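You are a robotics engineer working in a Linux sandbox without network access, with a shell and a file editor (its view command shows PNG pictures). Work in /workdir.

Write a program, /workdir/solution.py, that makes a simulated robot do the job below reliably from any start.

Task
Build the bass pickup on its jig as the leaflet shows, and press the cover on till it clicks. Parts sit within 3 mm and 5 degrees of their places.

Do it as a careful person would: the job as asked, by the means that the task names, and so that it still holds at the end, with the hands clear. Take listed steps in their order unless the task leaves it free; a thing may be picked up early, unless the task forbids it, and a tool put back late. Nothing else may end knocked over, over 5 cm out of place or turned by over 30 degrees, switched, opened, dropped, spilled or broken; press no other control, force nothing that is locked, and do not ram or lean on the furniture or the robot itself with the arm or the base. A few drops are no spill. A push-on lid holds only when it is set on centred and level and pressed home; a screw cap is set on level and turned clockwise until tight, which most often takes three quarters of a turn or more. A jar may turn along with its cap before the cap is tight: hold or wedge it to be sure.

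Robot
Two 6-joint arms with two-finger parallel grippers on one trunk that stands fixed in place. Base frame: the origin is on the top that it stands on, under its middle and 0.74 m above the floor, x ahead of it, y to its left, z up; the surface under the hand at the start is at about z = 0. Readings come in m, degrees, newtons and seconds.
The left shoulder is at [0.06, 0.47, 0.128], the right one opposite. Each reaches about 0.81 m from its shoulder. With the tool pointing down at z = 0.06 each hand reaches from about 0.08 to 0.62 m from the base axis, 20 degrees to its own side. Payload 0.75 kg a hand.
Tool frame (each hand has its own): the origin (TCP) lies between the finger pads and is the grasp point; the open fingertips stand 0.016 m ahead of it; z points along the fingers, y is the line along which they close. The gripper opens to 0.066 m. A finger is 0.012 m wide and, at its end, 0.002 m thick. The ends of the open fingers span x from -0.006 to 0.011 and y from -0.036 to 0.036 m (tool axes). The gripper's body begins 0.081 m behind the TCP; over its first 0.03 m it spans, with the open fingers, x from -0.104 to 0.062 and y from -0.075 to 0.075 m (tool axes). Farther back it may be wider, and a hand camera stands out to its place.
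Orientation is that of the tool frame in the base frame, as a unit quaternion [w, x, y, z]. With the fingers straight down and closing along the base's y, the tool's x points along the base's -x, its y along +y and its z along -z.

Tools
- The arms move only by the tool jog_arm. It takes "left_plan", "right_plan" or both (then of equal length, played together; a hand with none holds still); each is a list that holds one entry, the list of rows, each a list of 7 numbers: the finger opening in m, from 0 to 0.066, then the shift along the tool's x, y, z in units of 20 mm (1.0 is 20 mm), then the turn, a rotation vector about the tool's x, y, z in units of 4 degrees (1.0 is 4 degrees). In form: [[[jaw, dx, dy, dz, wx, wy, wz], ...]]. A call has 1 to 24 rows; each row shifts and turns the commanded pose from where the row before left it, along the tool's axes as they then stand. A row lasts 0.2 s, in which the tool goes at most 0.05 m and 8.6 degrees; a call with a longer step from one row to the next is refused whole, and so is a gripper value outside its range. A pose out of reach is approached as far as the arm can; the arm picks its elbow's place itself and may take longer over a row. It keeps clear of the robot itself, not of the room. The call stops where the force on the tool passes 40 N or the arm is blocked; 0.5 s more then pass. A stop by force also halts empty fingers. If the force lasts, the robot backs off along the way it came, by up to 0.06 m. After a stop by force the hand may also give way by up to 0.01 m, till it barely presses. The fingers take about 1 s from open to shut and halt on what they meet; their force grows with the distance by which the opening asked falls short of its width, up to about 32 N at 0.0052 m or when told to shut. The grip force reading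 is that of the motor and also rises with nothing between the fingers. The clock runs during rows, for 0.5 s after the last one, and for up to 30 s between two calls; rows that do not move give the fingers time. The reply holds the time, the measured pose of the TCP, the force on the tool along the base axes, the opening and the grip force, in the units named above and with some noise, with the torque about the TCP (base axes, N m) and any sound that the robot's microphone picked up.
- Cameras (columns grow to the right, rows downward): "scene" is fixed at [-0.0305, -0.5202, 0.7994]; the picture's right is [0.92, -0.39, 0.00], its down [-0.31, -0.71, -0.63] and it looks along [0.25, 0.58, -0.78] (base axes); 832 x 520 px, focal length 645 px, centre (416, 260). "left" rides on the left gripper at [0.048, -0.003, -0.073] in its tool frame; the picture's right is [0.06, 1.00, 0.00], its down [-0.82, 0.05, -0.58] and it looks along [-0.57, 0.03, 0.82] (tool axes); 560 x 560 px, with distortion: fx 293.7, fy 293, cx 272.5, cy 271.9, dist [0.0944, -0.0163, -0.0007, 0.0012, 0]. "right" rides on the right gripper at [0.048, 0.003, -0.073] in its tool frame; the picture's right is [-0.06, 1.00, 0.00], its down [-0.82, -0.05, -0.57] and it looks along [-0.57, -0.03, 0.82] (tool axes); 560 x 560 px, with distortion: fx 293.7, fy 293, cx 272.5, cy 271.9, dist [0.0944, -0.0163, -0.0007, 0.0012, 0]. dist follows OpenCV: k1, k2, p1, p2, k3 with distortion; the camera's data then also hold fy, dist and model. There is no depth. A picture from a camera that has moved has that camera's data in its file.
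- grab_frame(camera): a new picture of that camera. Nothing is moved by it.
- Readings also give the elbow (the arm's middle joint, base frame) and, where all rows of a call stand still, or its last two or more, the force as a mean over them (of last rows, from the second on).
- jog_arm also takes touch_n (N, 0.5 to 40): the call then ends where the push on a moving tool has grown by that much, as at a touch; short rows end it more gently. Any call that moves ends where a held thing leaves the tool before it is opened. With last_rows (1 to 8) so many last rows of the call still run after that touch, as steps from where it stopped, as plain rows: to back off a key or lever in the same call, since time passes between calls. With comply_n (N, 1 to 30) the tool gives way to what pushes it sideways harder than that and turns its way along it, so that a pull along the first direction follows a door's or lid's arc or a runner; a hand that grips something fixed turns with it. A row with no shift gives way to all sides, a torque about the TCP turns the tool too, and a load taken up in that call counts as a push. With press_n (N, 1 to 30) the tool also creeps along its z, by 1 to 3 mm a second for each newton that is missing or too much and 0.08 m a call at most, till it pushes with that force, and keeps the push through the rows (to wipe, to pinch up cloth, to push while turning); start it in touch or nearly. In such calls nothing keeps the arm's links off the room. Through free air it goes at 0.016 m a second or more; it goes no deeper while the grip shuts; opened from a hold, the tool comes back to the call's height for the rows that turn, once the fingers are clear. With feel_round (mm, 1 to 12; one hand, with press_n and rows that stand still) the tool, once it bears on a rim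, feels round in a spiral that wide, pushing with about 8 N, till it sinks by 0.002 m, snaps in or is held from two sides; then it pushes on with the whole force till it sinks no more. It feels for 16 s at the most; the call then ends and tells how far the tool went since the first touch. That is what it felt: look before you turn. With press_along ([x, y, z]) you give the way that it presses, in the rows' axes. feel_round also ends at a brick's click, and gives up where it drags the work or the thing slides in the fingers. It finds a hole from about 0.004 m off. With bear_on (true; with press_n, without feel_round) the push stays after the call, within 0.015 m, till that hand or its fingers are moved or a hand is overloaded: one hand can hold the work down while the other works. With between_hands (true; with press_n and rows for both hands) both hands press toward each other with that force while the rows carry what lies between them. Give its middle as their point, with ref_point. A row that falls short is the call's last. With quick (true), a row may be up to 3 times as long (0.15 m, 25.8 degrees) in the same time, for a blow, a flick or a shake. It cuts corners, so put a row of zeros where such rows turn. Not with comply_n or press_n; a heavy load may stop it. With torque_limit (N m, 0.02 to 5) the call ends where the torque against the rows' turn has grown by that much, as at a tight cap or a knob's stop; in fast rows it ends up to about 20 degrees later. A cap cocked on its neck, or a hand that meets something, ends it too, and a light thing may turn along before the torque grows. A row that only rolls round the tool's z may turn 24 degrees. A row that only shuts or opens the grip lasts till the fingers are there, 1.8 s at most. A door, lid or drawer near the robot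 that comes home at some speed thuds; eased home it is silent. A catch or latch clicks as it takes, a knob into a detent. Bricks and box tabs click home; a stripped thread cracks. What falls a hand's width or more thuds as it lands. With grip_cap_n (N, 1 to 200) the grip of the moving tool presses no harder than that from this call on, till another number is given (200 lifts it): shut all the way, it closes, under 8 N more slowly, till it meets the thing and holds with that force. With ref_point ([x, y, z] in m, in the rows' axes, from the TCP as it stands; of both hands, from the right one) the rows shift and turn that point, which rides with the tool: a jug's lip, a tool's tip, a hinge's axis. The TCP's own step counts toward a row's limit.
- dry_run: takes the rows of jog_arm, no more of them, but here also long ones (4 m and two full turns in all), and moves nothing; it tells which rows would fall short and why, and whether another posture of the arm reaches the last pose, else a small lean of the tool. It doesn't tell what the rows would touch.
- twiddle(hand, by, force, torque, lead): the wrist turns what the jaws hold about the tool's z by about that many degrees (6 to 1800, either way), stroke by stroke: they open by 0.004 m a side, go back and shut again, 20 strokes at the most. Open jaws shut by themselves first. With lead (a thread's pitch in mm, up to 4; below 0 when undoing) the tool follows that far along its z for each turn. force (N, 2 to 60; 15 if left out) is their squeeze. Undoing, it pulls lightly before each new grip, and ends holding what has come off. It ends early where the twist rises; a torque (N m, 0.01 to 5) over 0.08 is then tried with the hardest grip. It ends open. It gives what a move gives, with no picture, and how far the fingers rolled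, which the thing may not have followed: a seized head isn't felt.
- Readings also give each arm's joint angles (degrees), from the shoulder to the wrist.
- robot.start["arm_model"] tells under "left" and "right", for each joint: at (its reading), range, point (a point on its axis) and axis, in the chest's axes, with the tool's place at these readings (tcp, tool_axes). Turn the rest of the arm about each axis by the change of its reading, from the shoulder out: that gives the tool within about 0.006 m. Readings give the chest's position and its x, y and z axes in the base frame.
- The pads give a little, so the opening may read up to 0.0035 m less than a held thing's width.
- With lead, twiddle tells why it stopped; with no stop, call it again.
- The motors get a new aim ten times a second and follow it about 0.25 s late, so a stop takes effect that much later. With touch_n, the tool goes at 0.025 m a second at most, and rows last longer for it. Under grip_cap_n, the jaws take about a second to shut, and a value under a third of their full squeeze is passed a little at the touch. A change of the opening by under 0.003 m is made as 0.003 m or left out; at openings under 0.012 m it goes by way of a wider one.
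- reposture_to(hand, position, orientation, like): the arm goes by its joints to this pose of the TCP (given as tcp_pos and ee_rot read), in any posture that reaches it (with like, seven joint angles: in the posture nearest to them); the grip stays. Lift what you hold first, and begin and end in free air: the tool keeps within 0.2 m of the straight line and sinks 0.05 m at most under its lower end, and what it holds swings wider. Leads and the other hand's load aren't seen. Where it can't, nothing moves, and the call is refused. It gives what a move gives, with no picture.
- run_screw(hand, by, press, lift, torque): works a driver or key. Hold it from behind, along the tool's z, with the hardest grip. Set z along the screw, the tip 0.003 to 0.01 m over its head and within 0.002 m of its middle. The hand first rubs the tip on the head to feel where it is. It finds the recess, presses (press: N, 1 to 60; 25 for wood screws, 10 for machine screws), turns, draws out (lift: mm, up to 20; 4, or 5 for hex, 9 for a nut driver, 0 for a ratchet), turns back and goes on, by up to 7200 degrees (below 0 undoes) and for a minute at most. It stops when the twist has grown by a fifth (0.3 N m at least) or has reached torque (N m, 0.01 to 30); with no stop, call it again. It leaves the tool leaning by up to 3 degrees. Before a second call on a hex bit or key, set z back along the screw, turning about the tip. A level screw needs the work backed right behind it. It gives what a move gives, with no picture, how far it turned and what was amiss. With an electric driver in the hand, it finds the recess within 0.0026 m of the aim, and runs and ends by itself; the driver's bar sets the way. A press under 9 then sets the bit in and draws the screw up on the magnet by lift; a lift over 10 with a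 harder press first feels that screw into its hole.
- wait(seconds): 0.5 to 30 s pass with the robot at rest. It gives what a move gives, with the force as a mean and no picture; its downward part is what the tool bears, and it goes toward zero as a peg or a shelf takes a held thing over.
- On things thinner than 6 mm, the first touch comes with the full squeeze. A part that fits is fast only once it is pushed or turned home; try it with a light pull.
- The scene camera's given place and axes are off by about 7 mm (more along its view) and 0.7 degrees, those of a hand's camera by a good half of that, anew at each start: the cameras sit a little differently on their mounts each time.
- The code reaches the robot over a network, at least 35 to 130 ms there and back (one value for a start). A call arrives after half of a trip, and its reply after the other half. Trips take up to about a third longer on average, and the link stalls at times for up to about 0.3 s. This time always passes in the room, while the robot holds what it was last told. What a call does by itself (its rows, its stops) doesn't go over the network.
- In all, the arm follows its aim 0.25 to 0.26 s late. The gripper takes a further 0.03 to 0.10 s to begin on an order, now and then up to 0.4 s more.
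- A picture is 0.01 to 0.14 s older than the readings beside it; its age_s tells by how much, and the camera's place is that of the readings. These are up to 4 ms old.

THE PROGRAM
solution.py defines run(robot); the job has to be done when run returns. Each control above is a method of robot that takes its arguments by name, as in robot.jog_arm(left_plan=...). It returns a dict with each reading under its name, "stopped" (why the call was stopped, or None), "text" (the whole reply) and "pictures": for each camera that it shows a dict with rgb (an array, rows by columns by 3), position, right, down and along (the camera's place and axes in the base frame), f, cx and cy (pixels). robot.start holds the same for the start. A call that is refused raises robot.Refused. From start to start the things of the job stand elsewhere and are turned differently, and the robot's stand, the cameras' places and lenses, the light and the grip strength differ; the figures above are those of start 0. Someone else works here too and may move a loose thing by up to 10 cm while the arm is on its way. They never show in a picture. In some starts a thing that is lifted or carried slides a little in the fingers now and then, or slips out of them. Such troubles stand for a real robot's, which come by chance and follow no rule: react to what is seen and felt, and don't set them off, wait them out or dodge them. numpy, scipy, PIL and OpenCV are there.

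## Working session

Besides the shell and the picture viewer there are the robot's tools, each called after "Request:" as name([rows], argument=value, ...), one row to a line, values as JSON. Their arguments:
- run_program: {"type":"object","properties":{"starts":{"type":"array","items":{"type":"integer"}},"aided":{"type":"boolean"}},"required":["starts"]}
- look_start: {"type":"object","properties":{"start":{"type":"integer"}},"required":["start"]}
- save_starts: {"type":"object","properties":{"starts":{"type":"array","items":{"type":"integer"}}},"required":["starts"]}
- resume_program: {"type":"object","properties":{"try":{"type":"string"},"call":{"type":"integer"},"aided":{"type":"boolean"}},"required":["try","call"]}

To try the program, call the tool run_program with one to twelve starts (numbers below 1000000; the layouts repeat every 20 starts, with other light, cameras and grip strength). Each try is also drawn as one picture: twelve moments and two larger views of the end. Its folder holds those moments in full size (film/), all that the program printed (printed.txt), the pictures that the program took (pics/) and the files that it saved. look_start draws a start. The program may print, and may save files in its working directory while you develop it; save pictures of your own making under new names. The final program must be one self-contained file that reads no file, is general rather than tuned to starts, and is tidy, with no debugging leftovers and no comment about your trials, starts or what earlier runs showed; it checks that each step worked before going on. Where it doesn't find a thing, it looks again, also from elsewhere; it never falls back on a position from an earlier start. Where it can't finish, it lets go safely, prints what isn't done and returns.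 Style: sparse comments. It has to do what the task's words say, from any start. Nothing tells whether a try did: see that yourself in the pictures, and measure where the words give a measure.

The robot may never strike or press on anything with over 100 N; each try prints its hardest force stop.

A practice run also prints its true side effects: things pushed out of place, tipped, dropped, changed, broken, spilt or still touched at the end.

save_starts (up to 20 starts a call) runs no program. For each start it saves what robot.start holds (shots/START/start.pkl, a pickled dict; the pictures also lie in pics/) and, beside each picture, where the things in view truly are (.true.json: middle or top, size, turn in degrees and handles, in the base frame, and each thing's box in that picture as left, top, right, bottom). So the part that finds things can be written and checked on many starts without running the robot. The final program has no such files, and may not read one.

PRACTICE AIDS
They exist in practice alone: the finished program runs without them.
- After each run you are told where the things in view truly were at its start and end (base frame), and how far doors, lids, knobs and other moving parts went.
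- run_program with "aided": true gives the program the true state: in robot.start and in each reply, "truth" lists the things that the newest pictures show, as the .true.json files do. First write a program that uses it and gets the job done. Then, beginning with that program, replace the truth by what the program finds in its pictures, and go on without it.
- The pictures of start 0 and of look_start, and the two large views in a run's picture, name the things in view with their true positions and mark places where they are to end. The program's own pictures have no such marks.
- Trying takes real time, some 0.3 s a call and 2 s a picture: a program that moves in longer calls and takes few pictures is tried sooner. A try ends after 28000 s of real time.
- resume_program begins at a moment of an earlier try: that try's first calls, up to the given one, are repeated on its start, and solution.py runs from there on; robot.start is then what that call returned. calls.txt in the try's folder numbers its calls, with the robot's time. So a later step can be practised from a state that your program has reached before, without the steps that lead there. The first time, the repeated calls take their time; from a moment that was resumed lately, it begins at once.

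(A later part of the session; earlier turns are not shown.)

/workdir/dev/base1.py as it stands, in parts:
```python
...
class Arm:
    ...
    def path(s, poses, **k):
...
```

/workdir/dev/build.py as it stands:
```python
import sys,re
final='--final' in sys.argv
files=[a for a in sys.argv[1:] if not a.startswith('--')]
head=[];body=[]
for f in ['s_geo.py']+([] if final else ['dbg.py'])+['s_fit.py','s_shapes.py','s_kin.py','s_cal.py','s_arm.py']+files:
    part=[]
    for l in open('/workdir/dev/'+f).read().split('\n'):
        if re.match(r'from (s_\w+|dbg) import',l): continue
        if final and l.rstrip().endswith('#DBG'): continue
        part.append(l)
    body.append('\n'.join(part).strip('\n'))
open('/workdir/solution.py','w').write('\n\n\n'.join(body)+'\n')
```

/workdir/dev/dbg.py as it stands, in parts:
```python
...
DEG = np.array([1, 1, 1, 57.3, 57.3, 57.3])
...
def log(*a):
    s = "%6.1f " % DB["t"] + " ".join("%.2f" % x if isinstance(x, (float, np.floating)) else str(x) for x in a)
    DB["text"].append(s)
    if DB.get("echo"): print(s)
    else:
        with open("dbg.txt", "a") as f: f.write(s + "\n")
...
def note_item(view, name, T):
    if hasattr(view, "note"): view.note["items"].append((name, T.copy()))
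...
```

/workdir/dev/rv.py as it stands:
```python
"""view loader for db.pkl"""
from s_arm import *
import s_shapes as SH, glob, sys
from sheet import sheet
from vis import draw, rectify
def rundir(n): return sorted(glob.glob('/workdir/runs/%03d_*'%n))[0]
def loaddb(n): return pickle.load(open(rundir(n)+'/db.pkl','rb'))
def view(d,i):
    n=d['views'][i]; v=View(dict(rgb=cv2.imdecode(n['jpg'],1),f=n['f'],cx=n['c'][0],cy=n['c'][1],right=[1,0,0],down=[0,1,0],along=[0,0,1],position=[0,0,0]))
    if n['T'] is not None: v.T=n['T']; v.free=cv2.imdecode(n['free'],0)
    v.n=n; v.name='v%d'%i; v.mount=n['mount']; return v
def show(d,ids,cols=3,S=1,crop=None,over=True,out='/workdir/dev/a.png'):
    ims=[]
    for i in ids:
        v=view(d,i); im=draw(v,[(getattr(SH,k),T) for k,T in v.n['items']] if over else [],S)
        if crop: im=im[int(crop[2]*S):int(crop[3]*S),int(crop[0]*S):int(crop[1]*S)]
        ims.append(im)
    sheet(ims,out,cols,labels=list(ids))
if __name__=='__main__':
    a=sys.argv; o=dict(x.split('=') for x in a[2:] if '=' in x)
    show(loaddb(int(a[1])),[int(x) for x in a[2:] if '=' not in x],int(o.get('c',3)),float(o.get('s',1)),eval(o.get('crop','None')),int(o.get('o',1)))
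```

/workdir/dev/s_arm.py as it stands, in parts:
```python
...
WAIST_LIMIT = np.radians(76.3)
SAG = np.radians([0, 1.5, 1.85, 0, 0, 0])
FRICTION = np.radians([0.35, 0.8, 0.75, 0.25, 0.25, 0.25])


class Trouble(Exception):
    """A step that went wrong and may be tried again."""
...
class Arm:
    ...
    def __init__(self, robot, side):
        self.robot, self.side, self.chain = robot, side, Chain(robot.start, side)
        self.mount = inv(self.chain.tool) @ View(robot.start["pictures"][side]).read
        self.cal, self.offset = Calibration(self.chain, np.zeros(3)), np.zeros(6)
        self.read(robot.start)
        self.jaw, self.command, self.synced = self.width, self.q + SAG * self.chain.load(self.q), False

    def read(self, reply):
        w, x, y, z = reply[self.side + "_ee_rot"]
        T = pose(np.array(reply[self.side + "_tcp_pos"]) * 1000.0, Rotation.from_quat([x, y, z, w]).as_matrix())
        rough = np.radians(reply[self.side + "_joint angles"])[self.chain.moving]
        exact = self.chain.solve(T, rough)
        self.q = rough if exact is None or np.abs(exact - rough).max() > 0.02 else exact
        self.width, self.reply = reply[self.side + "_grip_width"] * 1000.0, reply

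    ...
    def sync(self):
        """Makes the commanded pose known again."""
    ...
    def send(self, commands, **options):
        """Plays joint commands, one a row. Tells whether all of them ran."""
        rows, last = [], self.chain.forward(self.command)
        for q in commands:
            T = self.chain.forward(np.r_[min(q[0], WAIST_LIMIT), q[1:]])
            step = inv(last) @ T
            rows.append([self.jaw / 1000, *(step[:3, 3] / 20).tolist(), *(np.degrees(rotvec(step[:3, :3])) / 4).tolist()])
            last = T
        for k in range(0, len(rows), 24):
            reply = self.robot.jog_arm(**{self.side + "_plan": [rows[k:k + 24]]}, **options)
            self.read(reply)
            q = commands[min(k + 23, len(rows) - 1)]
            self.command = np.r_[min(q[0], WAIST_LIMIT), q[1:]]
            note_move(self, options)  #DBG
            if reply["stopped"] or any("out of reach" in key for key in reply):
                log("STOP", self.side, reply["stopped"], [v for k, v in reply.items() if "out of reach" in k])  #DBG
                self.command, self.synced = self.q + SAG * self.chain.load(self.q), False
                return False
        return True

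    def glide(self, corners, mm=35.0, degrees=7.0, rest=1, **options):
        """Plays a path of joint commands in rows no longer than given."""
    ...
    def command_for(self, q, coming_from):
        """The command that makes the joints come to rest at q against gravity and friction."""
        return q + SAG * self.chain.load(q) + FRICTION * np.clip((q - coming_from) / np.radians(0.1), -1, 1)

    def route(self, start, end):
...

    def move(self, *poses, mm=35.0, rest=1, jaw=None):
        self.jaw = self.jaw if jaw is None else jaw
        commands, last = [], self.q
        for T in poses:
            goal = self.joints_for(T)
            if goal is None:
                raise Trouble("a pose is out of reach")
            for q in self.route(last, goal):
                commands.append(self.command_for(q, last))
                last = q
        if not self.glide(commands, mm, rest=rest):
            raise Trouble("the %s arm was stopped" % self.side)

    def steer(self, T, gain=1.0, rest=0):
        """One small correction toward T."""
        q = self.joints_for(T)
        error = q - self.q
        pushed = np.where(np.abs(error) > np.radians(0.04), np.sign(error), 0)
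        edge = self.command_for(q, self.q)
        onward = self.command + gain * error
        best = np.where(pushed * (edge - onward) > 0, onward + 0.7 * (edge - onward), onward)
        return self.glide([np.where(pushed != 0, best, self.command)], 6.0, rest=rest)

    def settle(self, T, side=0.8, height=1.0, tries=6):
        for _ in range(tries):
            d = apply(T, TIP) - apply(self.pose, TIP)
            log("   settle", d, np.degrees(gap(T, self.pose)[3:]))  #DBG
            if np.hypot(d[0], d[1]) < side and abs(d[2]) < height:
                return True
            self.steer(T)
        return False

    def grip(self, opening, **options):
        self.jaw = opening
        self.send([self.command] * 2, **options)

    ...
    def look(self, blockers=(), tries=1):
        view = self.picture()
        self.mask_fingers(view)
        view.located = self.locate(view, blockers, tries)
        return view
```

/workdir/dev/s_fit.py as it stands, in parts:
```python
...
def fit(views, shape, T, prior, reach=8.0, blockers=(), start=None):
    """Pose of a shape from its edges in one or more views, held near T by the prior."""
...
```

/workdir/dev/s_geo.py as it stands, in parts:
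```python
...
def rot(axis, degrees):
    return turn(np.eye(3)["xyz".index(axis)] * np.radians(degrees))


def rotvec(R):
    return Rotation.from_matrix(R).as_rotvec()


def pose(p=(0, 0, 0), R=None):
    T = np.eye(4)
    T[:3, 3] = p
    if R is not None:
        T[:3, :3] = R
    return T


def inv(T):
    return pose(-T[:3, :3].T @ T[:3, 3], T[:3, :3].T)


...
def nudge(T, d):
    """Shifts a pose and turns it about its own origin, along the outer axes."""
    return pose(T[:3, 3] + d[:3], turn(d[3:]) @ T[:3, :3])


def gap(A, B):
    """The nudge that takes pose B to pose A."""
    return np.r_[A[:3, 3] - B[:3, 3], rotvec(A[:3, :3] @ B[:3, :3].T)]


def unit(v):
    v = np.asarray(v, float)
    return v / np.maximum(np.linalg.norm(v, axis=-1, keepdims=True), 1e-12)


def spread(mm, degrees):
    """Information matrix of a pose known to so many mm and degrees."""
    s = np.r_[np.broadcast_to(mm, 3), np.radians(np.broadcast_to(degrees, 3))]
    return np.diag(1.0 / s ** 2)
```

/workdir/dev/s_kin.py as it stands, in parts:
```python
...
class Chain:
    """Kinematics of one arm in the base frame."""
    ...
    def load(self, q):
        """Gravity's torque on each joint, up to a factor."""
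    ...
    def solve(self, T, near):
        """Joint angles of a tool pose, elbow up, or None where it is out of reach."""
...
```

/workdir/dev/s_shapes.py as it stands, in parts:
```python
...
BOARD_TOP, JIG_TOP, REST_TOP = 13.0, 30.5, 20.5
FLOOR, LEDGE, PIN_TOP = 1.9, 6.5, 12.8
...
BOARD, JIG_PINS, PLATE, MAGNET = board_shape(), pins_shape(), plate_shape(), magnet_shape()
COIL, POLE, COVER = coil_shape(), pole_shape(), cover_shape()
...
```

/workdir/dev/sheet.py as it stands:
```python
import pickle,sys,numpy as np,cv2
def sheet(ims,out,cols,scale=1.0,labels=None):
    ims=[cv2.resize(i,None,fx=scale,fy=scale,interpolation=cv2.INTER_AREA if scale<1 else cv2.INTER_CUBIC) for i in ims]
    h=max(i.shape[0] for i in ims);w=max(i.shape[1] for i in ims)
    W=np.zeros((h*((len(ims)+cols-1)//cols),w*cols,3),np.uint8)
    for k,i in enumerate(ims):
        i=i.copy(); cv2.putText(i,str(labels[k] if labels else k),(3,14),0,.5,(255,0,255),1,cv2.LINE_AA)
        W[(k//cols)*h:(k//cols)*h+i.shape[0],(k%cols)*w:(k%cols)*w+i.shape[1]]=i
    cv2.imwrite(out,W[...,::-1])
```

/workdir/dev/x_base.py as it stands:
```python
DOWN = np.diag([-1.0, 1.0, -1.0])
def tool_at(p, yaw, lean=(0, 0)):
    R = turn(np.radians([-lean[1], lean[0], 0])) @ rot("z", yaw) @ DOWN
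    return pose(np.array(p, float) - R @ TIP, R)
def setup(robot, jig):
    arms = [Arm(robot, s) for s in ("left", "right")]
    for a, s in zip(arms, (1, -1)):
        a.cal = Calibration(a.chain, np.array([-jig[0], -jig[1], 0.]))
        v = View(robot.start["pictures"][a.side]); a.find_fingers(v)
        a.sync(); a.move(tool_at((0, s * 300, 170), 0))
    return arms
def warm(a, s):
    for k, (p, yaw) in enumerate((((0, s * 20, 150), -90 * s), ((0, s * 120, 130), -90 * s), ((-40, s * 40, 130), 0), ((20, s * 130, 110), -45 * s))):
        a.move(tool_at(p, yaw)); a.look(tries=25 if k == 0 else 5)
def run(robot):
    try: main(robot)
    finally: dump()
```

```bash
cd /workdir/dev; python - <<'E'
from rv import *
import os
st=pickle.load(open('../shots/0/start.pkl','rb'))
def qm(q): return Rotation.from_quat([q[1],q[2],q[3],q[0]]).as_matrix()
for run in ('003','005','006','008'):
  f='../runs/%s_start0/log.pkl'%run
  if not os.path.exists(f): continue
  d=pickle.load(open(f,'rb'))
  for s in('left','right'):
    K=Chain(st,s); Q=[];C=[];tags=[]
    for e in d.get(s,[]) if isinstance(d,dict) else []:
        if 'pic' in e or 'r' not in e: continue
        r=e['r']; qr=np.radians(r[s+'_joint angles'])[K.moving]
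        Q.append(K.solve(pose(np.array(r[s+'_tcp_pos'])*1000,qm(r[s+'_ee_rot'])),qr)); C.append(K.solve(pose(e['cp']*1000,e['cR']),qr)); tags.append(e['tag'])
    if len(Q)<30: continue
    Q=np.degrees(Q);C=np.degrees(C); print(run,s,len(Q),list(dict.fromkeys(map(str,tags)))[:12])
    for j in range(6):
        D=np.geomspace(.06,1.2,1500); mv=np.r_[False,np.abs(np.diff(Q[:,j]))>.08]
        if mv.sum()<15: continue
        e=(C-Q)[:,j]; sg=np.r_[0,np.sign(np.diff(Q[:,j]))]; e=e[mv]; A=np.c_[sg[mv],np.ones(mv.sum())]; c=np.linalg.lstsq(A,e,rcond=None)[0]; e=e-A@c
        p=np.abs(np.exp(2j*np.pi*C[mv,j][None]/D[:,None])@e)/np.sqrt((e**2).sum())
        print('  ',j,mv.sum(),'fr %.2f sd %.2f'%(c[0],e.std()),'peak %.3f %.1f'%(D[p.argmax()],p.max()))
E
```

```text
005 right 351 ['', 'j0', 'j1', 'j2', 'j3', 'j4', 'd0', 'd1', 'd2']
   0 29 fr 0.06 sd 0.18 peak 0.772 1.9
   1 63 fr 0.21 sd 0.41 peak 0.728 2.9
   2 121 fr 0.01 sd 0.23 peak 0.077 2.8
   3 56 fr -0.05 sd 0.09 peak 0.139 1.0
   4 133 fr -0.12 sd 0.20 peak 0.060 1.2
   5 57 fr -0.04 sd 0.20 peak 0.209 4.0Traceback (most recent call last):
  File "<stdin>", line 16, in <module>
ValueError: setting an array element with a sequence. The requested array has an inhomogeneous shape after 1 dimensions. The detected shape was (88,) + inhomogeneous part.
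```

```bash
cd /workdir/dev; python - <<'E'
from rv import *
st=pickle.load(open('../shots/0/start.pkl','rb'))
def qm(q): return Rotation.from_quat([q[1],q[2],q[3],q[0]]).as_matrix()
d=pickle.load(open('../runs/005_start0/log.pkl','rb')); s='right'; K=Chain(st,s)
out={}
for e in d[s]:
    if 'pic' in e: continue
    r=e['r']; qr=np.radians(r[s+'_joint angles'])[K.moving]
    out.setdefault(e['tag'],[]).append(np.degrees(np.r_[K.solve(pose(e['cp']*1000,e['cR']),qr),K.solve(pose(np.array(r[s+'_tcp_pos'])*1000,qm(r[s+'_ee_rot'])),qr)]))
np.set_printoptions(linewidth=250)
for t,j in(('j0',0),('j1',1),('j4',4)):
    X=np.array(out[t]); X=(X-np.r_[X[0,:6],X[0,:6]])[:36]
    print(t,'cmd',X[:,j]); 
    for k in range(6): print('  q%d'%k,np.round(X[:,6+k]*100).astype(int))
E
```

```text
j0 cmd [0.   0.04 0.08 0.12 0.16 0.2  0.24 0.28 0.32 0.36 0.4  0.44 0.48 0.52 0.56 0.6  0.64 0.68 0.72 0.76 0.72 0.68 0.64 0.6  0.56 0.52 0.48 0.44 0.4  0.36 0.32 0.28 0.24 0.2  0.16 0.12]
  q0 [-22 -15 -15 -19 -19   2   3   4   4   4   6   7  15  22  23  33  43  53  56  56  56  56  56  56  56  56  56  56  55  55  55  54  55  46  44  44]
  q1 [44 59 59 64 61 66 64 64 61 64 63 62 65 71 63 71 68 71 71 72 74 75 75 75 75 75 73 75 76 75 73 72 84 80 80 78]
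  q2 [14 16 17 13 19 23 30 34 40 36 41 43 45 38 51 36 42 42 43 44 42 43 43 43 44 44 47 44 44 49 54 58 38 49 52 57]
  q3 [  1 -16 -16  -1  -1 -11 -11 -11 -11  -7  -6  -6  -6  -2  -2  -8  -8  -8  -8  -8  -8  -8  -8  -8  -8  -8  -8  -8  -8  -8  -8  -8 -14  -6  -6  -6]
  q4 [  4   7   5  11   7   3  -2  -6 -10   2  -1  -3  -7   4  -1  21  18  15  13  12  12  10  10  10   8   8   9   8   7   4   1  -2  20 -27 -29 -32]
  q5 [ -2   0   0  -7  -7  -8  -8  -6  -6  -7  -5  -4   3  -6  -5   6   0  -6  -4  -4  -3  -3  -3  -3  -3  -3  -4  -3  -4  -5  -5  -5  -3 -14   1   0]
j1 cmd [0.  0.1 0.2 0.3 0.4 0.5 0.6 0.7 0.8 0.9 1.  1.1 1.2 1.3 1.4 1.5 1.6 1.7 1.8 1.9 1.8 1.7 1.6 1.5 1.4 1.3 1.2 1.1 1.  0.9 0.8 0.7 0.6 0.5 0.4 0.3]
  q0 [-12 -11 -11  -9  -1  -1  -1  -2  -5   2   2  -1   2   2   4  -1   5   5   8   6   6   6   7   1   1   5   4   4   5   2   6   6   7   7   8   8]
  q1 [ 82  81  87  88  96 119 123 108 146 155 161 163 186 188 195 215 224 247 248 247 248 250 250 256 256 257 254 249 258 257 248 250 251 248 249 248]
  q2 [41 44 36 35 31 31 33 63 41 42 36 34 42 40 29 35 39 39 38 43 44 41 44 31 31 31 37 44 26 25 35 30 24 28 22 20]
  q3 [ -8  -8  -8  -8 -13 -11 -11  -8  -2  -8  -8 -11 -14 -14 -19  -7 -13 -14 -19 -22 -22 -22 -22  -8  -8 -14 -13 -13 -14  -5 -14 -14 -14 -14 -14 -14]
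  q4 [ -5  -7  -5  -6 -20  20  13 -54   4   8   8 -28  -7  -8 -14  17  19  21  12 -29 -31 -31 -33   5   5  19  -9 -12  24  47  24  27  32  32  36  40]
  q5 [ 6  7  7  8 17 17 17 16 11 20 19 18 21 21 23 17 24 24 27 26 26 27 28 19 19 23 22 23 24 19 25 25 25 26 26 26]
j4 cmd [0.   0.04 0.08 0.12 0.16 0.2  0.24 0.28 0.32 0.36 0.4  0.44 0.48 0.52 0.56 0.6  0.64 0.68 0.72 0.76 0.72 0.68 0.64 0.6  0.56 0.52 0.48 0.44 0.4  0.36 0.32 0.28 0.24 0.2  0.16 0.12]
  q0 [2 2 2 2 0 4 4 4 4 4 5 5 5 5 5 8 8 7 8 8 9 9 9 9 9 9 9 9 9 6 8 9 7 9 5 5]
  q1 [ 86  86  86  86  87  82  85  87  87  89  96  96  96  96  90  92  92 102 101  99  98  98  99  99  99  99  99  93  93  97  91  91  99  91 101 100]
  q2 [89 89 88 88 70 65 59 55 55 51 39 41 41 42 52 49 49 32 33 38 40 40 41 41 41 41 41 48 48 46 56 59 45 60 44 43]
  q3 [-29 -29 -29 -29 -23 -32 -32 -32 -32 -32 -32 -32 -32 -32 -34 -40 -40 -40 -40 -40 -40 -40 -40 -40 -40 -40 -40 -40 -40 -37 -41 -41 -37 -41 -32 -32]
  q4 [-43 -43 -41 -41  48  37  41  42  42  44  49  47  47  46  68  84  84  91  91  87  87  87  85  85  85  85  85  83  83  30  16  13  30  12  39  41]
  q5 [24 24 24 24 21 26 25 26 26 26 26 26 26 26 27 31 31 30 31 31 32 32 32 32 32 32 32 32 32 28 31 32 30 32 27 27]
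```

```bash
cd /workdir/dev
python - <<'E'
s=open('s_arm.py').read()
s=s.replace('''SAG = np.radians([0, 1.5, 1.85, 0, 0, 0])
FRICTION = np.radians([0.35, 0.8, 0.75, 0.25, 0.25, 0.25])
''','''SAG = np.radians([0, -1.7, -1.8, 0, 0, 0])
FRICTION = np.radians([0.3, 0.52, 0.33, 0.15, 0.15, 0.2])
''')
s=s.replace('''        self.jaw, self.command, self.synced = self.width, self.q + SAG * self.chain.load(self.q), False
''','''        self.lag = np.c_[SAG, FRICTION, np.zeros(6)]
        self.lag_cov = np.tile(np.diag(np.radians([0.3, 0.15, 0.1]) ** 2), (6, 1, 1))
        self.jaw, self.command, self.synced = self.width, self.command_for(self.q, self.q), False
''')
s=s.replace("self.command, self.synced = self.q + SAG * self.chain.load(self.q), False\n                return False","self.command, self.synced = self.q.copy(), False\n                return False")
s=s.replace('''        return q + SAG * self.chain.load(q) + FRICTION * np.clip((q - coming_from) / np.radians(0.1), -1, 1)
''','''        way = np.clip((q - coming_from) / np.radians(0.15), -1, 1)
        return q + (self.lag * np.c_[self.chain.load(q), way, np.ones(6)]).sum(1)

    def learn_lag(self, moved):
        """Refines sag and friction from a free move whose last stretch turned the joints so far."""
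        terms = np.c_[self.chain.load(self.q), np.sign(moved), np.ones(6)]
        for j in np.flatnonzero(np.abs(moved) > np.radians(0.25)):
            h, P = terms[j], self.lag_cov[j]
            miss = self.command[j] - self.q[j] - h @ self.lag[j]
            gain = P @ h / (h @ P @ h + np.radians(0.17) ** 2)
            self.lag[j] += gain * np.clip(miss, -0.007, 0.007)
            P += np.diag([0, 0, np.radians(0.02) ** 2]) - np.outer(gain, h @ P)
''')
s=s.replace('''                commands.append(self.command_for(q, last))
                last = q
        if not self.glide(commands, mm, rest=rest):
            raise Trouble("the %s arm was stopped" % self.side)
''','''                commands.append(self.command_for(q, last))
                moved, last = q - last, q
        if not self.glide(commands, mm, rest=rest):
            raise Trouble("the %s arm was stopped" % self.side)
        if free:
            self.learn_lag(moved)
''').replace("def move(self, *poses, mm=35.0, rest=1, jaw=None):","def move(self, *poses, mm=35.0, rest=1, jaw=None, free=True):")
a=s.index("    def steer"); b=s.index("    def settle")
s=s[:a]+s[b:]
s=s.replace("self.steer(T)","self.move(T, mm=6.0, rest=0)")
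open('s_arm.py','w').write(s)
E
cat > x2.py <<'E'
def up(T, z): return nudge(T, np.r_[0, 0, z, 0, 0, 0])
PLACED = []
def nm(shape): return [k for k, v in globals().items() if v is shape and k.isupper()][0]
def see(v, shape, T, prior, reach=6, blockers=()):
    f = fit(v, shape, T, prior, reach, blockers); note_item(v, nm(shape), f.T); log('  see', nm(shape), f.score, f.count, gap(f.T, T) * DEG); return f.T
def pick(a, shape, T, yaw, ztip, jaw, lift=45):
    a.move(up(a.pose, max(0, 95 - a.pose[2, 3])), tool_at(np.r_[T[:2, 3], 80], yaw), tool_at(T[:3, 3] + [0, 0, 38], yaw), jaw=66)
    v = a.look(PLACED); T = see(v, shape, T, spread([3, 3, .3], [.3, .3, 3]), 10)
    if shape is not POLE: yaw = yaw + (np.degrees(np.arctan2(T[1, 1], T[0, 1])) - yaw + 90) % 180 - 90
    G = tool_at(T[:3, 3] + [0, 0, ztip], yaw)
    a.move(up(G, 14), jaw=jaw); a.settle(up(G, 14), 1.5, 3)
    a.move(G, mm=6); a.settle(G, 1.2, 0.9)
    a.grip(0); log('width', a.width)
    H = inv(a.pose) @ T
    a.move(up(G, 8), mm=6); a.move(up(G, lift))
    v = a.look(PLACED + [(shape, a.pose @ H)]); H = inv(a.pose) @ see(v, shape, a.pose @ H, spread(1.5, 2))
    return H
def place(a, shape, H, support, S, rel, entry, need, jaw, mode):
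    def goal():
        c = [S @ rel @ pose(R=rot('z', k)) @ inv(H) for k in ((0, 180) if shape is not POLE else np.arange(0, 360, 5))]
        return min(c, key=lambda G: np.linalg.norm(rotvec(G[:3, :3] @ R0.T)))
    R0 = a.pose[:3, :3]; G = goal()
    a.move(up(a.pose, max(0, up(G, entry + 22)[2, 3] - a.pose[2, 3])), up(G, entry + 22), up(G, entry + 6))
    others = [p for p in PLACED if p[0] is not support]
    v = a.look(PLACED + [(shape, a.pose @ H)])
    H = inv(a.pose) @ see(v, shape, a.pose @ H, spread(1, 1.5))
    S = see(v, support, S, spread([.6, .6, .3], [.2, .2, .4]), 4, others + [(shape, a.pose @ H)])
    G = goal()
    def state(tag):
        d = gap(a.pose @ H, G @ H) * DEG; log(tag, d, a.reply[a.side + '_force']); return d
    a.move(up(G, entry + 2.5), mm=5); a.settle(up(G, entry + 2.5), 0.7, 1.5, 4)
    if mode == 'own':
        push = np.r_[0, 0, max(entry - need - 1.5, -2), 0, 0, 0]
        for k in range(10):
            a.move(nudge(G, push), mm=2.5, rest=0, free=False); d = state('push')
            if d[2] < entry - need + 0.8: break
            push[:2] -= unit(d[:2]) * 1.2
    else:
        a.send([a.command] * 2, press_n=8, feel_round=3); state('felt'); log(a.reply['text'][:0])
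        a.command = a.command_for(a.q, a.q)
    v = a.look(PLACED + [(shape, a.pose @ H)]); T = see(v, shape, a.pose @ H, spread(1, 1.5)); log('in hand', gap(T, S @ rel)[:3])
    a.grip(jaw); state('open')
    a.move(up(a.pose, 12), mm=6, free=False); a.move(up(G, 40), jaw=66)
    if mode != 'own': a.sync()
    v = a.look(PLACED + [(shape, G @ H)]); T = see(v, shape, G @ H, spread([1, 1, 1], [1, 1, 1]), 6, PLACED)
    PLACED.append((shape, T)); return T
def main(robot):
    L, R = setup(robot, (251, 5))
    warm(L, 1)
    H = pick(L, PLATE, pose((-45, 206, 20.5)), -90, 1.5, 62)
    P = place(L, PLATE, H, JIG_PINS, pose(), pose((0, 0, JIG_TOP)), 8, 6, 58, 'own')
    H = pick(L, MAGNET, pose((31, 206, 20.5)), -90, 0.8, 25)
    place(L, MAGNET, H, PLATE, P, pose((0, 0, FLOOR)), 2, 2, 18, 'own')
    H = pick(L, COIL, pose((127, 67, 13), rot('z', 166.5)), -103.5, 6.5, 40)
    C1 = place(L, COIL, H, PLATE, P, pose((11.5, 0, LEDGE)), 6.3, 4, 30, 'own')
    H = pick(L, POLE, pose((17, 116, 13)), -90, 11, 25)
    place(L, POLE, H, COIL, C1, pose((0, 28.5, FLOOR - LEDGE)), 17, 6, 16, 'own')
    H = pick(L, POLE, pose((-110, 123, 0)), -90, 11, 25)
    place(L, POLE, H, COIL, C1, pose((0, 9.5, FLOOR - LEDGE)), 17, 6, 16, 'feel')
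    H = pick(L, COIL, pose((125, -63, 13), rot('z', 89)), -1, 8.8, 40)
    L.move(up(L.pose, 30)); L.move(tool_at((0, 0, 100), -90))
    C2 = place(L, COIL, H, PLATE, P, pose((-11.5, 0, LEDGE)), 6.3, 2.5, 28, 'own')
E
python build.py x_base.py x2.py
```

```text
(no output)
```

Request:
run_program(starts=[0])

```text
start 0: the program crashed; ended at 167 s after 130 calls; force stops 0; side effects: none; picture: runs/011_start0/film.png
truly, at the start (base frame, m): pickup baseplate middle [0.206, 0.21, 0.027], turned -90.0 degrees; bar magnet middle [0.281, 0.21, 0.023], turned -90.0 degrees; pickup coil middle [0.376, -0.058, 0.019], turned 179.0 degrees; pickup coil middle [0.378, 0.072, 0.019], turned 77.0 degrees; pole piece middle [0.122, -0.152, 0.01], turned -111.0 degrees; pole piece middle [0.163, -0.157, 0.023], turned 128.0 degrees; pole piece middle [0.268, 0.121, 0.023], turned -24.0 degrees; pole piece middle [0.151, -0.263, 0.01], turned 145.0 degrees; pole piece middle [0.141, 0.128, 0.01], turned -85.0 degrees; pole piece middle [0.137, -0.205, 0.01], turned -171.0 degrees; pole piece middle [0.277, -0.137, 0.023], turned 17.0 degrees; pole piece middle [0.144, -0.237, 0.01], turned 33.0 degrees; pickup cover middle [0.345, -0.233, 0.023], turned -2.0 degrees; pickup jig middle [0.251, 0.005, 0.026], turned -90.0 degrees; pickup work board middle [0.276, 0.005, 0.011], turned -90.0 degrees; bass pickup leaflet middle [0.537, 0.02, 0.133], turned -89.0 degrees
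truly, at the end (base frame, m): pickup baseplate middle [0.251, 0.005, 0.037], turned -90.0 degrees; bar magnet middle [0.251, 0.005, 0.035], turned -90.0 degrees; pickup coil middle [0.376, -0.058, 0.019], turned 179.0 degrees; pickup coil middle [0.263, 0.004, 0.044], turned 90.0 degrees; pole piece middle [0.122, -0.152, 0.01], turned -111.0 degrees; pole piece middle [0.163, -0.157, 0.023], turned 128.0 degrees; pole piece middle [0.263, -0.024, 0.043], turned -15.0 degrees; pole piece middle [0.151, -0.263, 0.01], turned 145.0 degrees; pole piece middle [0.262, -0.005, 0.043], turned -83.0 degrees; pole piece middle [0.137, -0.205, 0.01], turned -171.0 degrees; pole piece middle [0.277, -0.137, 0.023], turned 17.0 degrees; pole piece middle [0.144, -0.237, 0.01], turned 33.0 degrees; pickup cover middle [0.345, -0.233, 0.023], turned -2.0 degrees; pickup jig middle [0.251, 0.005, 0.026], turned -90.0 degrees; pickup work board middle [0.276, 0.005, 0.011], turned -90.0 degrees; bass pickup leaflet middle [0.537, 0.02, 0.133], turned -89.0 degrees
Traceback (most recent call last):
  File "solution.py", line 725, in run
    try: main(robot)
         ~~~~^^^^^^^
  File "solution.py", line 788, in main
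    H = pick(L, COIL, pose((125, -63, 13), rot('z', 89)), -1, 8.8, 40)
  File "solution.py", line 735, in pick
    a.move(up(a.pose, max(0, 95 - a.pose[2, 3])), tool_at(np.r_[T[:2, 3], 80], yaw), tool_at(T[:3, 3] + [0, 0, 38], yaw), jaw=66)
    ~~~~~~^^^^^^^^^^^^^^^^^^^^^^^^^^^^^^^^^^^^^^^^^^^^^^^^^^^^^^^^^^^^^^^^^^^^^^^^^^^^^^^^^^^^^^^^^^^^^^^^^^^^^^^^^^^^^^^^^^^^^^^
  File "solution.py", line 636, in move
    raise Trouble("a pose is out of reach")
<run_path>.Trouble: a pose is out of reach
```

```bash
cd /workdir; cut -c1-200 runs/011_start0/dbg.txt | grep -v look
```

```text
   0.0 left fingers 0.98 [-4.64 -2.32  3.51  0.04 -0.08 -0.16]
   3.7 right fingers 0.97 [-0.47 -1.55  1.78 -0.05  0.06  0.5 ]
  25.6   see PLATE 0.83 352 [-0.05  0.81  0.74  0.05 -0.05  0.02]
  26.7    settle [ 1.28 -0.77  0.18] [-0.32 -0.12 -0.02]
  28.1    settle [-0.18 -0.68  1.37] [-0.41 -0.25  0.04]
  29.1    settle [-0.37 -0.54 -0.33] [-0.01  0.    0.2 ]
  30.4 width 44.00
  33.0   see PLATE 0.82 311 [ 0.8   0.78  0.64 -0.32  0.   -0.12]
  36.6   see PLATE 0.80 314 [ 0.04  0.06  0.11  0.23 -0.12  0.02]
  36.6   see JIG_PINS 0.00 0 [0. 0. 0. 0. 0. 0.]
  37.9    settle [-1.19 -0.97 -1.11] [ 0.11 -0.04 -0.12]
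  38.6    settle [-1.19 -0.87 -1.11] [ 0.11 -0.04 -0.12]
  39.4    settle [-1.07 -0.9  -0.8 ] [ 0.02 -0.12 -0.12]
  40.2    settle [-1.08 -0.23 -0.71] [ 0.27 -0.04 -0.12]
  42.7 push [ 0.49 -0.92  8.66 -0.68 -0.52  0.09] [0.1, 1.4, 12.1]
  43.7 push [ 0.53 -1.07  8.63 -0.92 -0.28  0.01] [0.2, -2.1, 13.8]
  44.5 push [ 0.55 -1.1   8.64 -1.   -0.36  0.01] [0.8, -1.6, 12.7]
  45.3 push [ 0.57 -1.13  8.65 -1.08 -0.44  0.  ] [1.7, -3.4, 12.6]
  46.0 push [ 0.6  -1.13  8.57 -1.41 -0.6  -0.  ] [2.4, -5.0, 11.4]
  46.8 push [ 0.39  1.23  5.39 -1.41 -0.6  -0.02] [3.1, -6.1, 3.4]
  48.0 push [ 0.11  1.2   4.1  -1.17 -0.67 -0.02] [0.3, 0.3, 1.1]
  48.7 push [ 0.41  1.14  3.7  -1.01 -0.67 -0.02] [0.9, 1.5, 0.6]
  49.5 push [ 0.38  0.92  2.48 -0.76 -0.59 -0.02] [0.3, 4.1, 0.9]
  49.5   see PLATE 0.81 313 [ 0.02  0.11  0.07  1.71 -0.03  0.  ]
  49.5 in hand [0.16 1.2  2.24]
  50.8 open [-3.44  3.04  0.22  0.21  0.23  0.15] [-2.4, 5.0, -0.1]
  53.4   see PLATE 0.81 343 [-0.04  1.03  1.92  0.1   0.47 -0.06]
  56.5   see MAGNET 0.82 106 [-0.03  0.22  0.03  0.01 -0.01 -0.32]
  57.6    settle [0.26 0.52 0.98] [-0.12 -0.01 -0.05]
  58.9    settle [0.61 0.72 1.31] [-0.12 -0.05  0.  ]
  59.9    settle [-0.7   1.26 -1.01] [0.28 0.2  0.16]
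  60.9    settle [-0.71  0.27 -0.93] [ 0.28  0.36 -0.16]
  61.7    settle [ 0.46 -0.12  0.3 ] [0.12 0.03 0.16]
  63.0 width 9.80
  65.6   see MAGNET 0.99 71 [-0.35  1.21  1.52  0.44 -0.12  0.14]
  68.7   see MAGNET 0.96 71 [ 0.03 -0.11 -0.61 -0.7   0.37 -0.19]
  68.7   see PLATE 0.82 209 [ 0.06  0.1  -0.44  0.13 -0.1  -0.04]
  69.8    settle [-0.49 -1.48  0.43] [ 0.12 -0.15  0.16]
  70.5    settle [-0.72 -1.36  0.62] [-0.2   0.01  0.  ]
  71.3    settle [-1.03 -0.27  0.31] [0.05 0.09 0.  ]
  72.1    settle [-1.03 -0.17  0.31] [0.05 0.09 0.  ]
  74.6 push [ 0.93 -0.55  1.79 -0.53 -0.25  0.14] [1.5, -1.9, 11.6]
  75.4 push [ 0.96 -0.57  1.8  -0.61 -0.33 -0.02] [0.9, -0.3, 7.4]
  76.2 push [ 0.88 -0.54  1.81 -0.46 -0.49  0.22] [2.4, -3.4, 8.8]
  77.5 push [-0.58  0.85  0.81 -0.62 -0.33  0.29] [4.5, -6.7, 2.5]
  78.7 push [-0.78  0.85  0.79 -0.29 -0.17 -0.02] [-2.0, 5.0, 1.2]
  78.7   see MAGNET 0.89 71 [-0.05 -0.15  0.18 -2.6   0.63 -0.41]
  78.7 in hand [-0.58  0.89  0.71]
  80.5 open [-0.18  1.03  0.65 -0.4  -0.29  0.07] [-0.7, 0.9, -0.3]
  83.2   see MAGNET 0.92 99 [-0.68  1.21  0.62  0.5  -0.15  0.13]
  85.5   see COIL 0.98 232 [ 0.58  0.3  -0.21 -0.14  0.11 -0.02]
  86.7    settle [-0.98 -0.81  0.13] [0.08 0.26 0.08]
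  88.2    settle [ 0.45 -0.63  0.67] [ 0.03 -0.09  0.03]
  89.4 width 20.50
  92.3   see COIL 0.91 201 [-1.1   0.21 -0.15 -0.11  0.6  -0.  ]
  94.7   see COIL 0.69 201 [ 0.11  0.07  0.19  0.19 -0.44  0.  ]
  94.7   see PLATE 0.82 118 [ 0.27  0.11 -0.13 -0.05  0.02  0.05]
  95.8    settle [-0.09 -0.63 -1.3 ] [-0.09  0.02  0.21]
  97.4 push [ 0.   -0.07  1.05 -0.06 -0.01  0.25] [0.3, -0.8, 0.7]
  97.4   see COIL 0.69 201 [ 0.14 -0.03 -0.07 -0.04 -0.62  0.07]
  97.4 in hand [ 0.48 -0.16  1.16]
  98.7 open [ 0.33  0.08  0.42 -0.03 -0.06  0.12] [0.8, 1.7, 1.0]
 101.5   see COIL 0.72 232 [ 0.12 -0.35  0.17 -0.16  0.22 -0.01]
 104.2   see POLE 0.64 40 [ 1.01  1.14 -0.06 -0.01  0.04 -0.  ]
 105.8    settle [0.63 0.97 0.28] [-0.3  -0.12  0.25]
 107.2    settle [ 1.05 -0.5   1.44] [-0.16 -0.16  0.22]
 108.4    settle [ 0.97 -0.53  1.03] [-0.31 -0.17 -0.19]
 109.1    settle [-0.12  0.9  -0.82] [ 0.34  0.17 -0.19]
 110.3 width 7.90
 112.7   see POLE 0.98 9 [ 0.18  0.03  0.06 -0.1   0.03  0.  ]
 115.9   see POLE 0.96 9 [ 0.05  0.1  -0.25  0.23  0.04 -0.  ]
 115.9   see COIL 0.66 125 [ 0.02 -0.05  0.05 -0.01 -0.01 -0.03]
 117.3    settle [1.21 0.29 2.93] [-0.4  -0.32  0.14]
 118.0    settle [0.25 0.13 1.99] [-0.32 -0.08 -0.02]
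 118.8    settle [0.   0.52 2.07] [ 0.01  0.09 -0.01]
 119.6    settle [ 0.2  -0.01  0.06] [-0.15  0.09 -0.02]
 122.3 push [-0.68 -0.3   8.8  -0.49  0.07 -0.18] [0.6, -1.5, 2.0]
 122.3   see POLE 0.99 9 [-0.01 -0.05  0.02  0.04 -0.06  0.  ]
 122.3 in hand [-0.43 -0.16  8.85]
 123.7 open [-0.38  0.02  8.54 -0.39 -0.11 -0.18] [-0.5, 1.7, 1.0]
 126.4   see POLE 0.83 20 [-0.51  0.11 -0.49  0.17 -0.13 -0.  ]
 130.2   see POLE 0.60 40 [-0.03  0.86 -0.05  0.    0.05 -0.  ]
 131.3    settle [ 0.86 -0.34  1.58] [-0.17  0.08  0.08]
 132.7    settle [ 0.84 -0.18  0.8 ] [-0.04  0.04  0.12]
 134.1 width 8.00
 136.8   see POLE 0.77 9 [-0.57  0.38 -0.47  0.03 -0.42 -0.  ]
 140.1   see POLE 0.95 9 [-0.02  0.04 -0.39  0.52  0.01 -0.01]
 140.1   see COIL 0.65 157 [-0.27  0.52 -0.04 -0.03 -0.01 -0.32]
 141.3    settle [ 1.33 -0.69  2.67] [-0.25 -0.08  0.4 ]
 142.2    settle [ 0.94 -0.68  0.56] [-0.25 -0.09 -0.02]
 143.0    settle [ 0.75 -0.07 -0.54] [-0.25 -0.09 -0.1 ]
 143.9    settle [ 0.64 -0.03 -0.45] [-0.09 -0.09 -0.1 ]
 162.5    reply: [('the left tool went since the first touch', [0.0005, -0.0013, 0.0])]
 162.5 felt [ 0.34 -2.67  6.19 -1.53 -0.56  0.05] [-4.9, 11.1, 11.3]
 162.5 
 162.5   see POLE 0.99 9 [-0.05 -0.1   0.03  0.08 -0.04  0.  ]
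 162.5 in hand [ 0.58 -2.67  6.24]
 163.8 open [ 0.2  -3.97  6.41 -1.98 -0.5  -0.12] [-2.4, 4.9, 11.6]
 167.3   see POLE 0.81 20 [ 0.38 -1.32  0.13  0.7   0.17 -0.01]
```

```bash
cd /workdir; grep look runs/011_start0/dbg.txt | cut -c1-100 | head -16; cd dev; python rv.py 11 6 8 11 16 18 21 22 23 27 c=3 s=1.3 crop=80,480,0,380
```

```text
  12.1   look left v0 0.80 719 [-2.7  -7.37  0.67 -0.64 -1.66 -2.13]
  15.6   look left v1 0.77 824 [-1.31  1.98  0.18 -0.25  0.    0.07]
  19.9   look left v2 0.71 467 [-1.32 -0.57 -1.11 -0.41 -0.36 -0.11]
  22.8   look left v3 0.73 338 [ 0.55  0.94  0.15 -0.03  0.04  0.12]
  25.6   look left v4 0.76 818 [-0.61  0.18 -0.89  0.15  0.06  0.06]
  33.0   look left v5 0.80 742 [-0.1   0.31 -0.17  0.09 -0.05  0.02]
  36.6   look left v6 0.80 429 [ 0.84  0.16 -0.41 -0.03 -0.03 -0.12]
  49.5   look left v7 0.79 399 [ 0.29  0.22 -0.45 -0.03  0.14 -0.02]
  53.4   look left v8 0.81 615 [-0.18 -0.01  0.09 -0.04 -0.02 -0.06]
  56.5   look left v9 0.69 793 [ 1.78  0.77 -0.18 -0.01  0.2   0.05]
  65.6   look left v10 0.65 266 [ 1.53  0.74 -0.01  0.07  0.07  0.12]
  68.7   look left v11 0.83 237 [ 0.11 -0.35 -0.13 -0.02 -0.01 -0.09]
  78.7   look left v12 0.83 219 [ 0.35 -0.12 -0.31 -0.12  0.01  0.02]
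  83.2   look left v13 0.81 611 [ 0.05 -0.22  0.35  0.07 -0.1  -0.07]
  85.5   look left v14 0.73 499 [ 0.37  0.31 -0.59 -0.19  0.01 -0.07]
  92.3   look left v15 0.57 225 [ 0.52  0.6  -0.64 -0.11 -0.02 -0.09]
```

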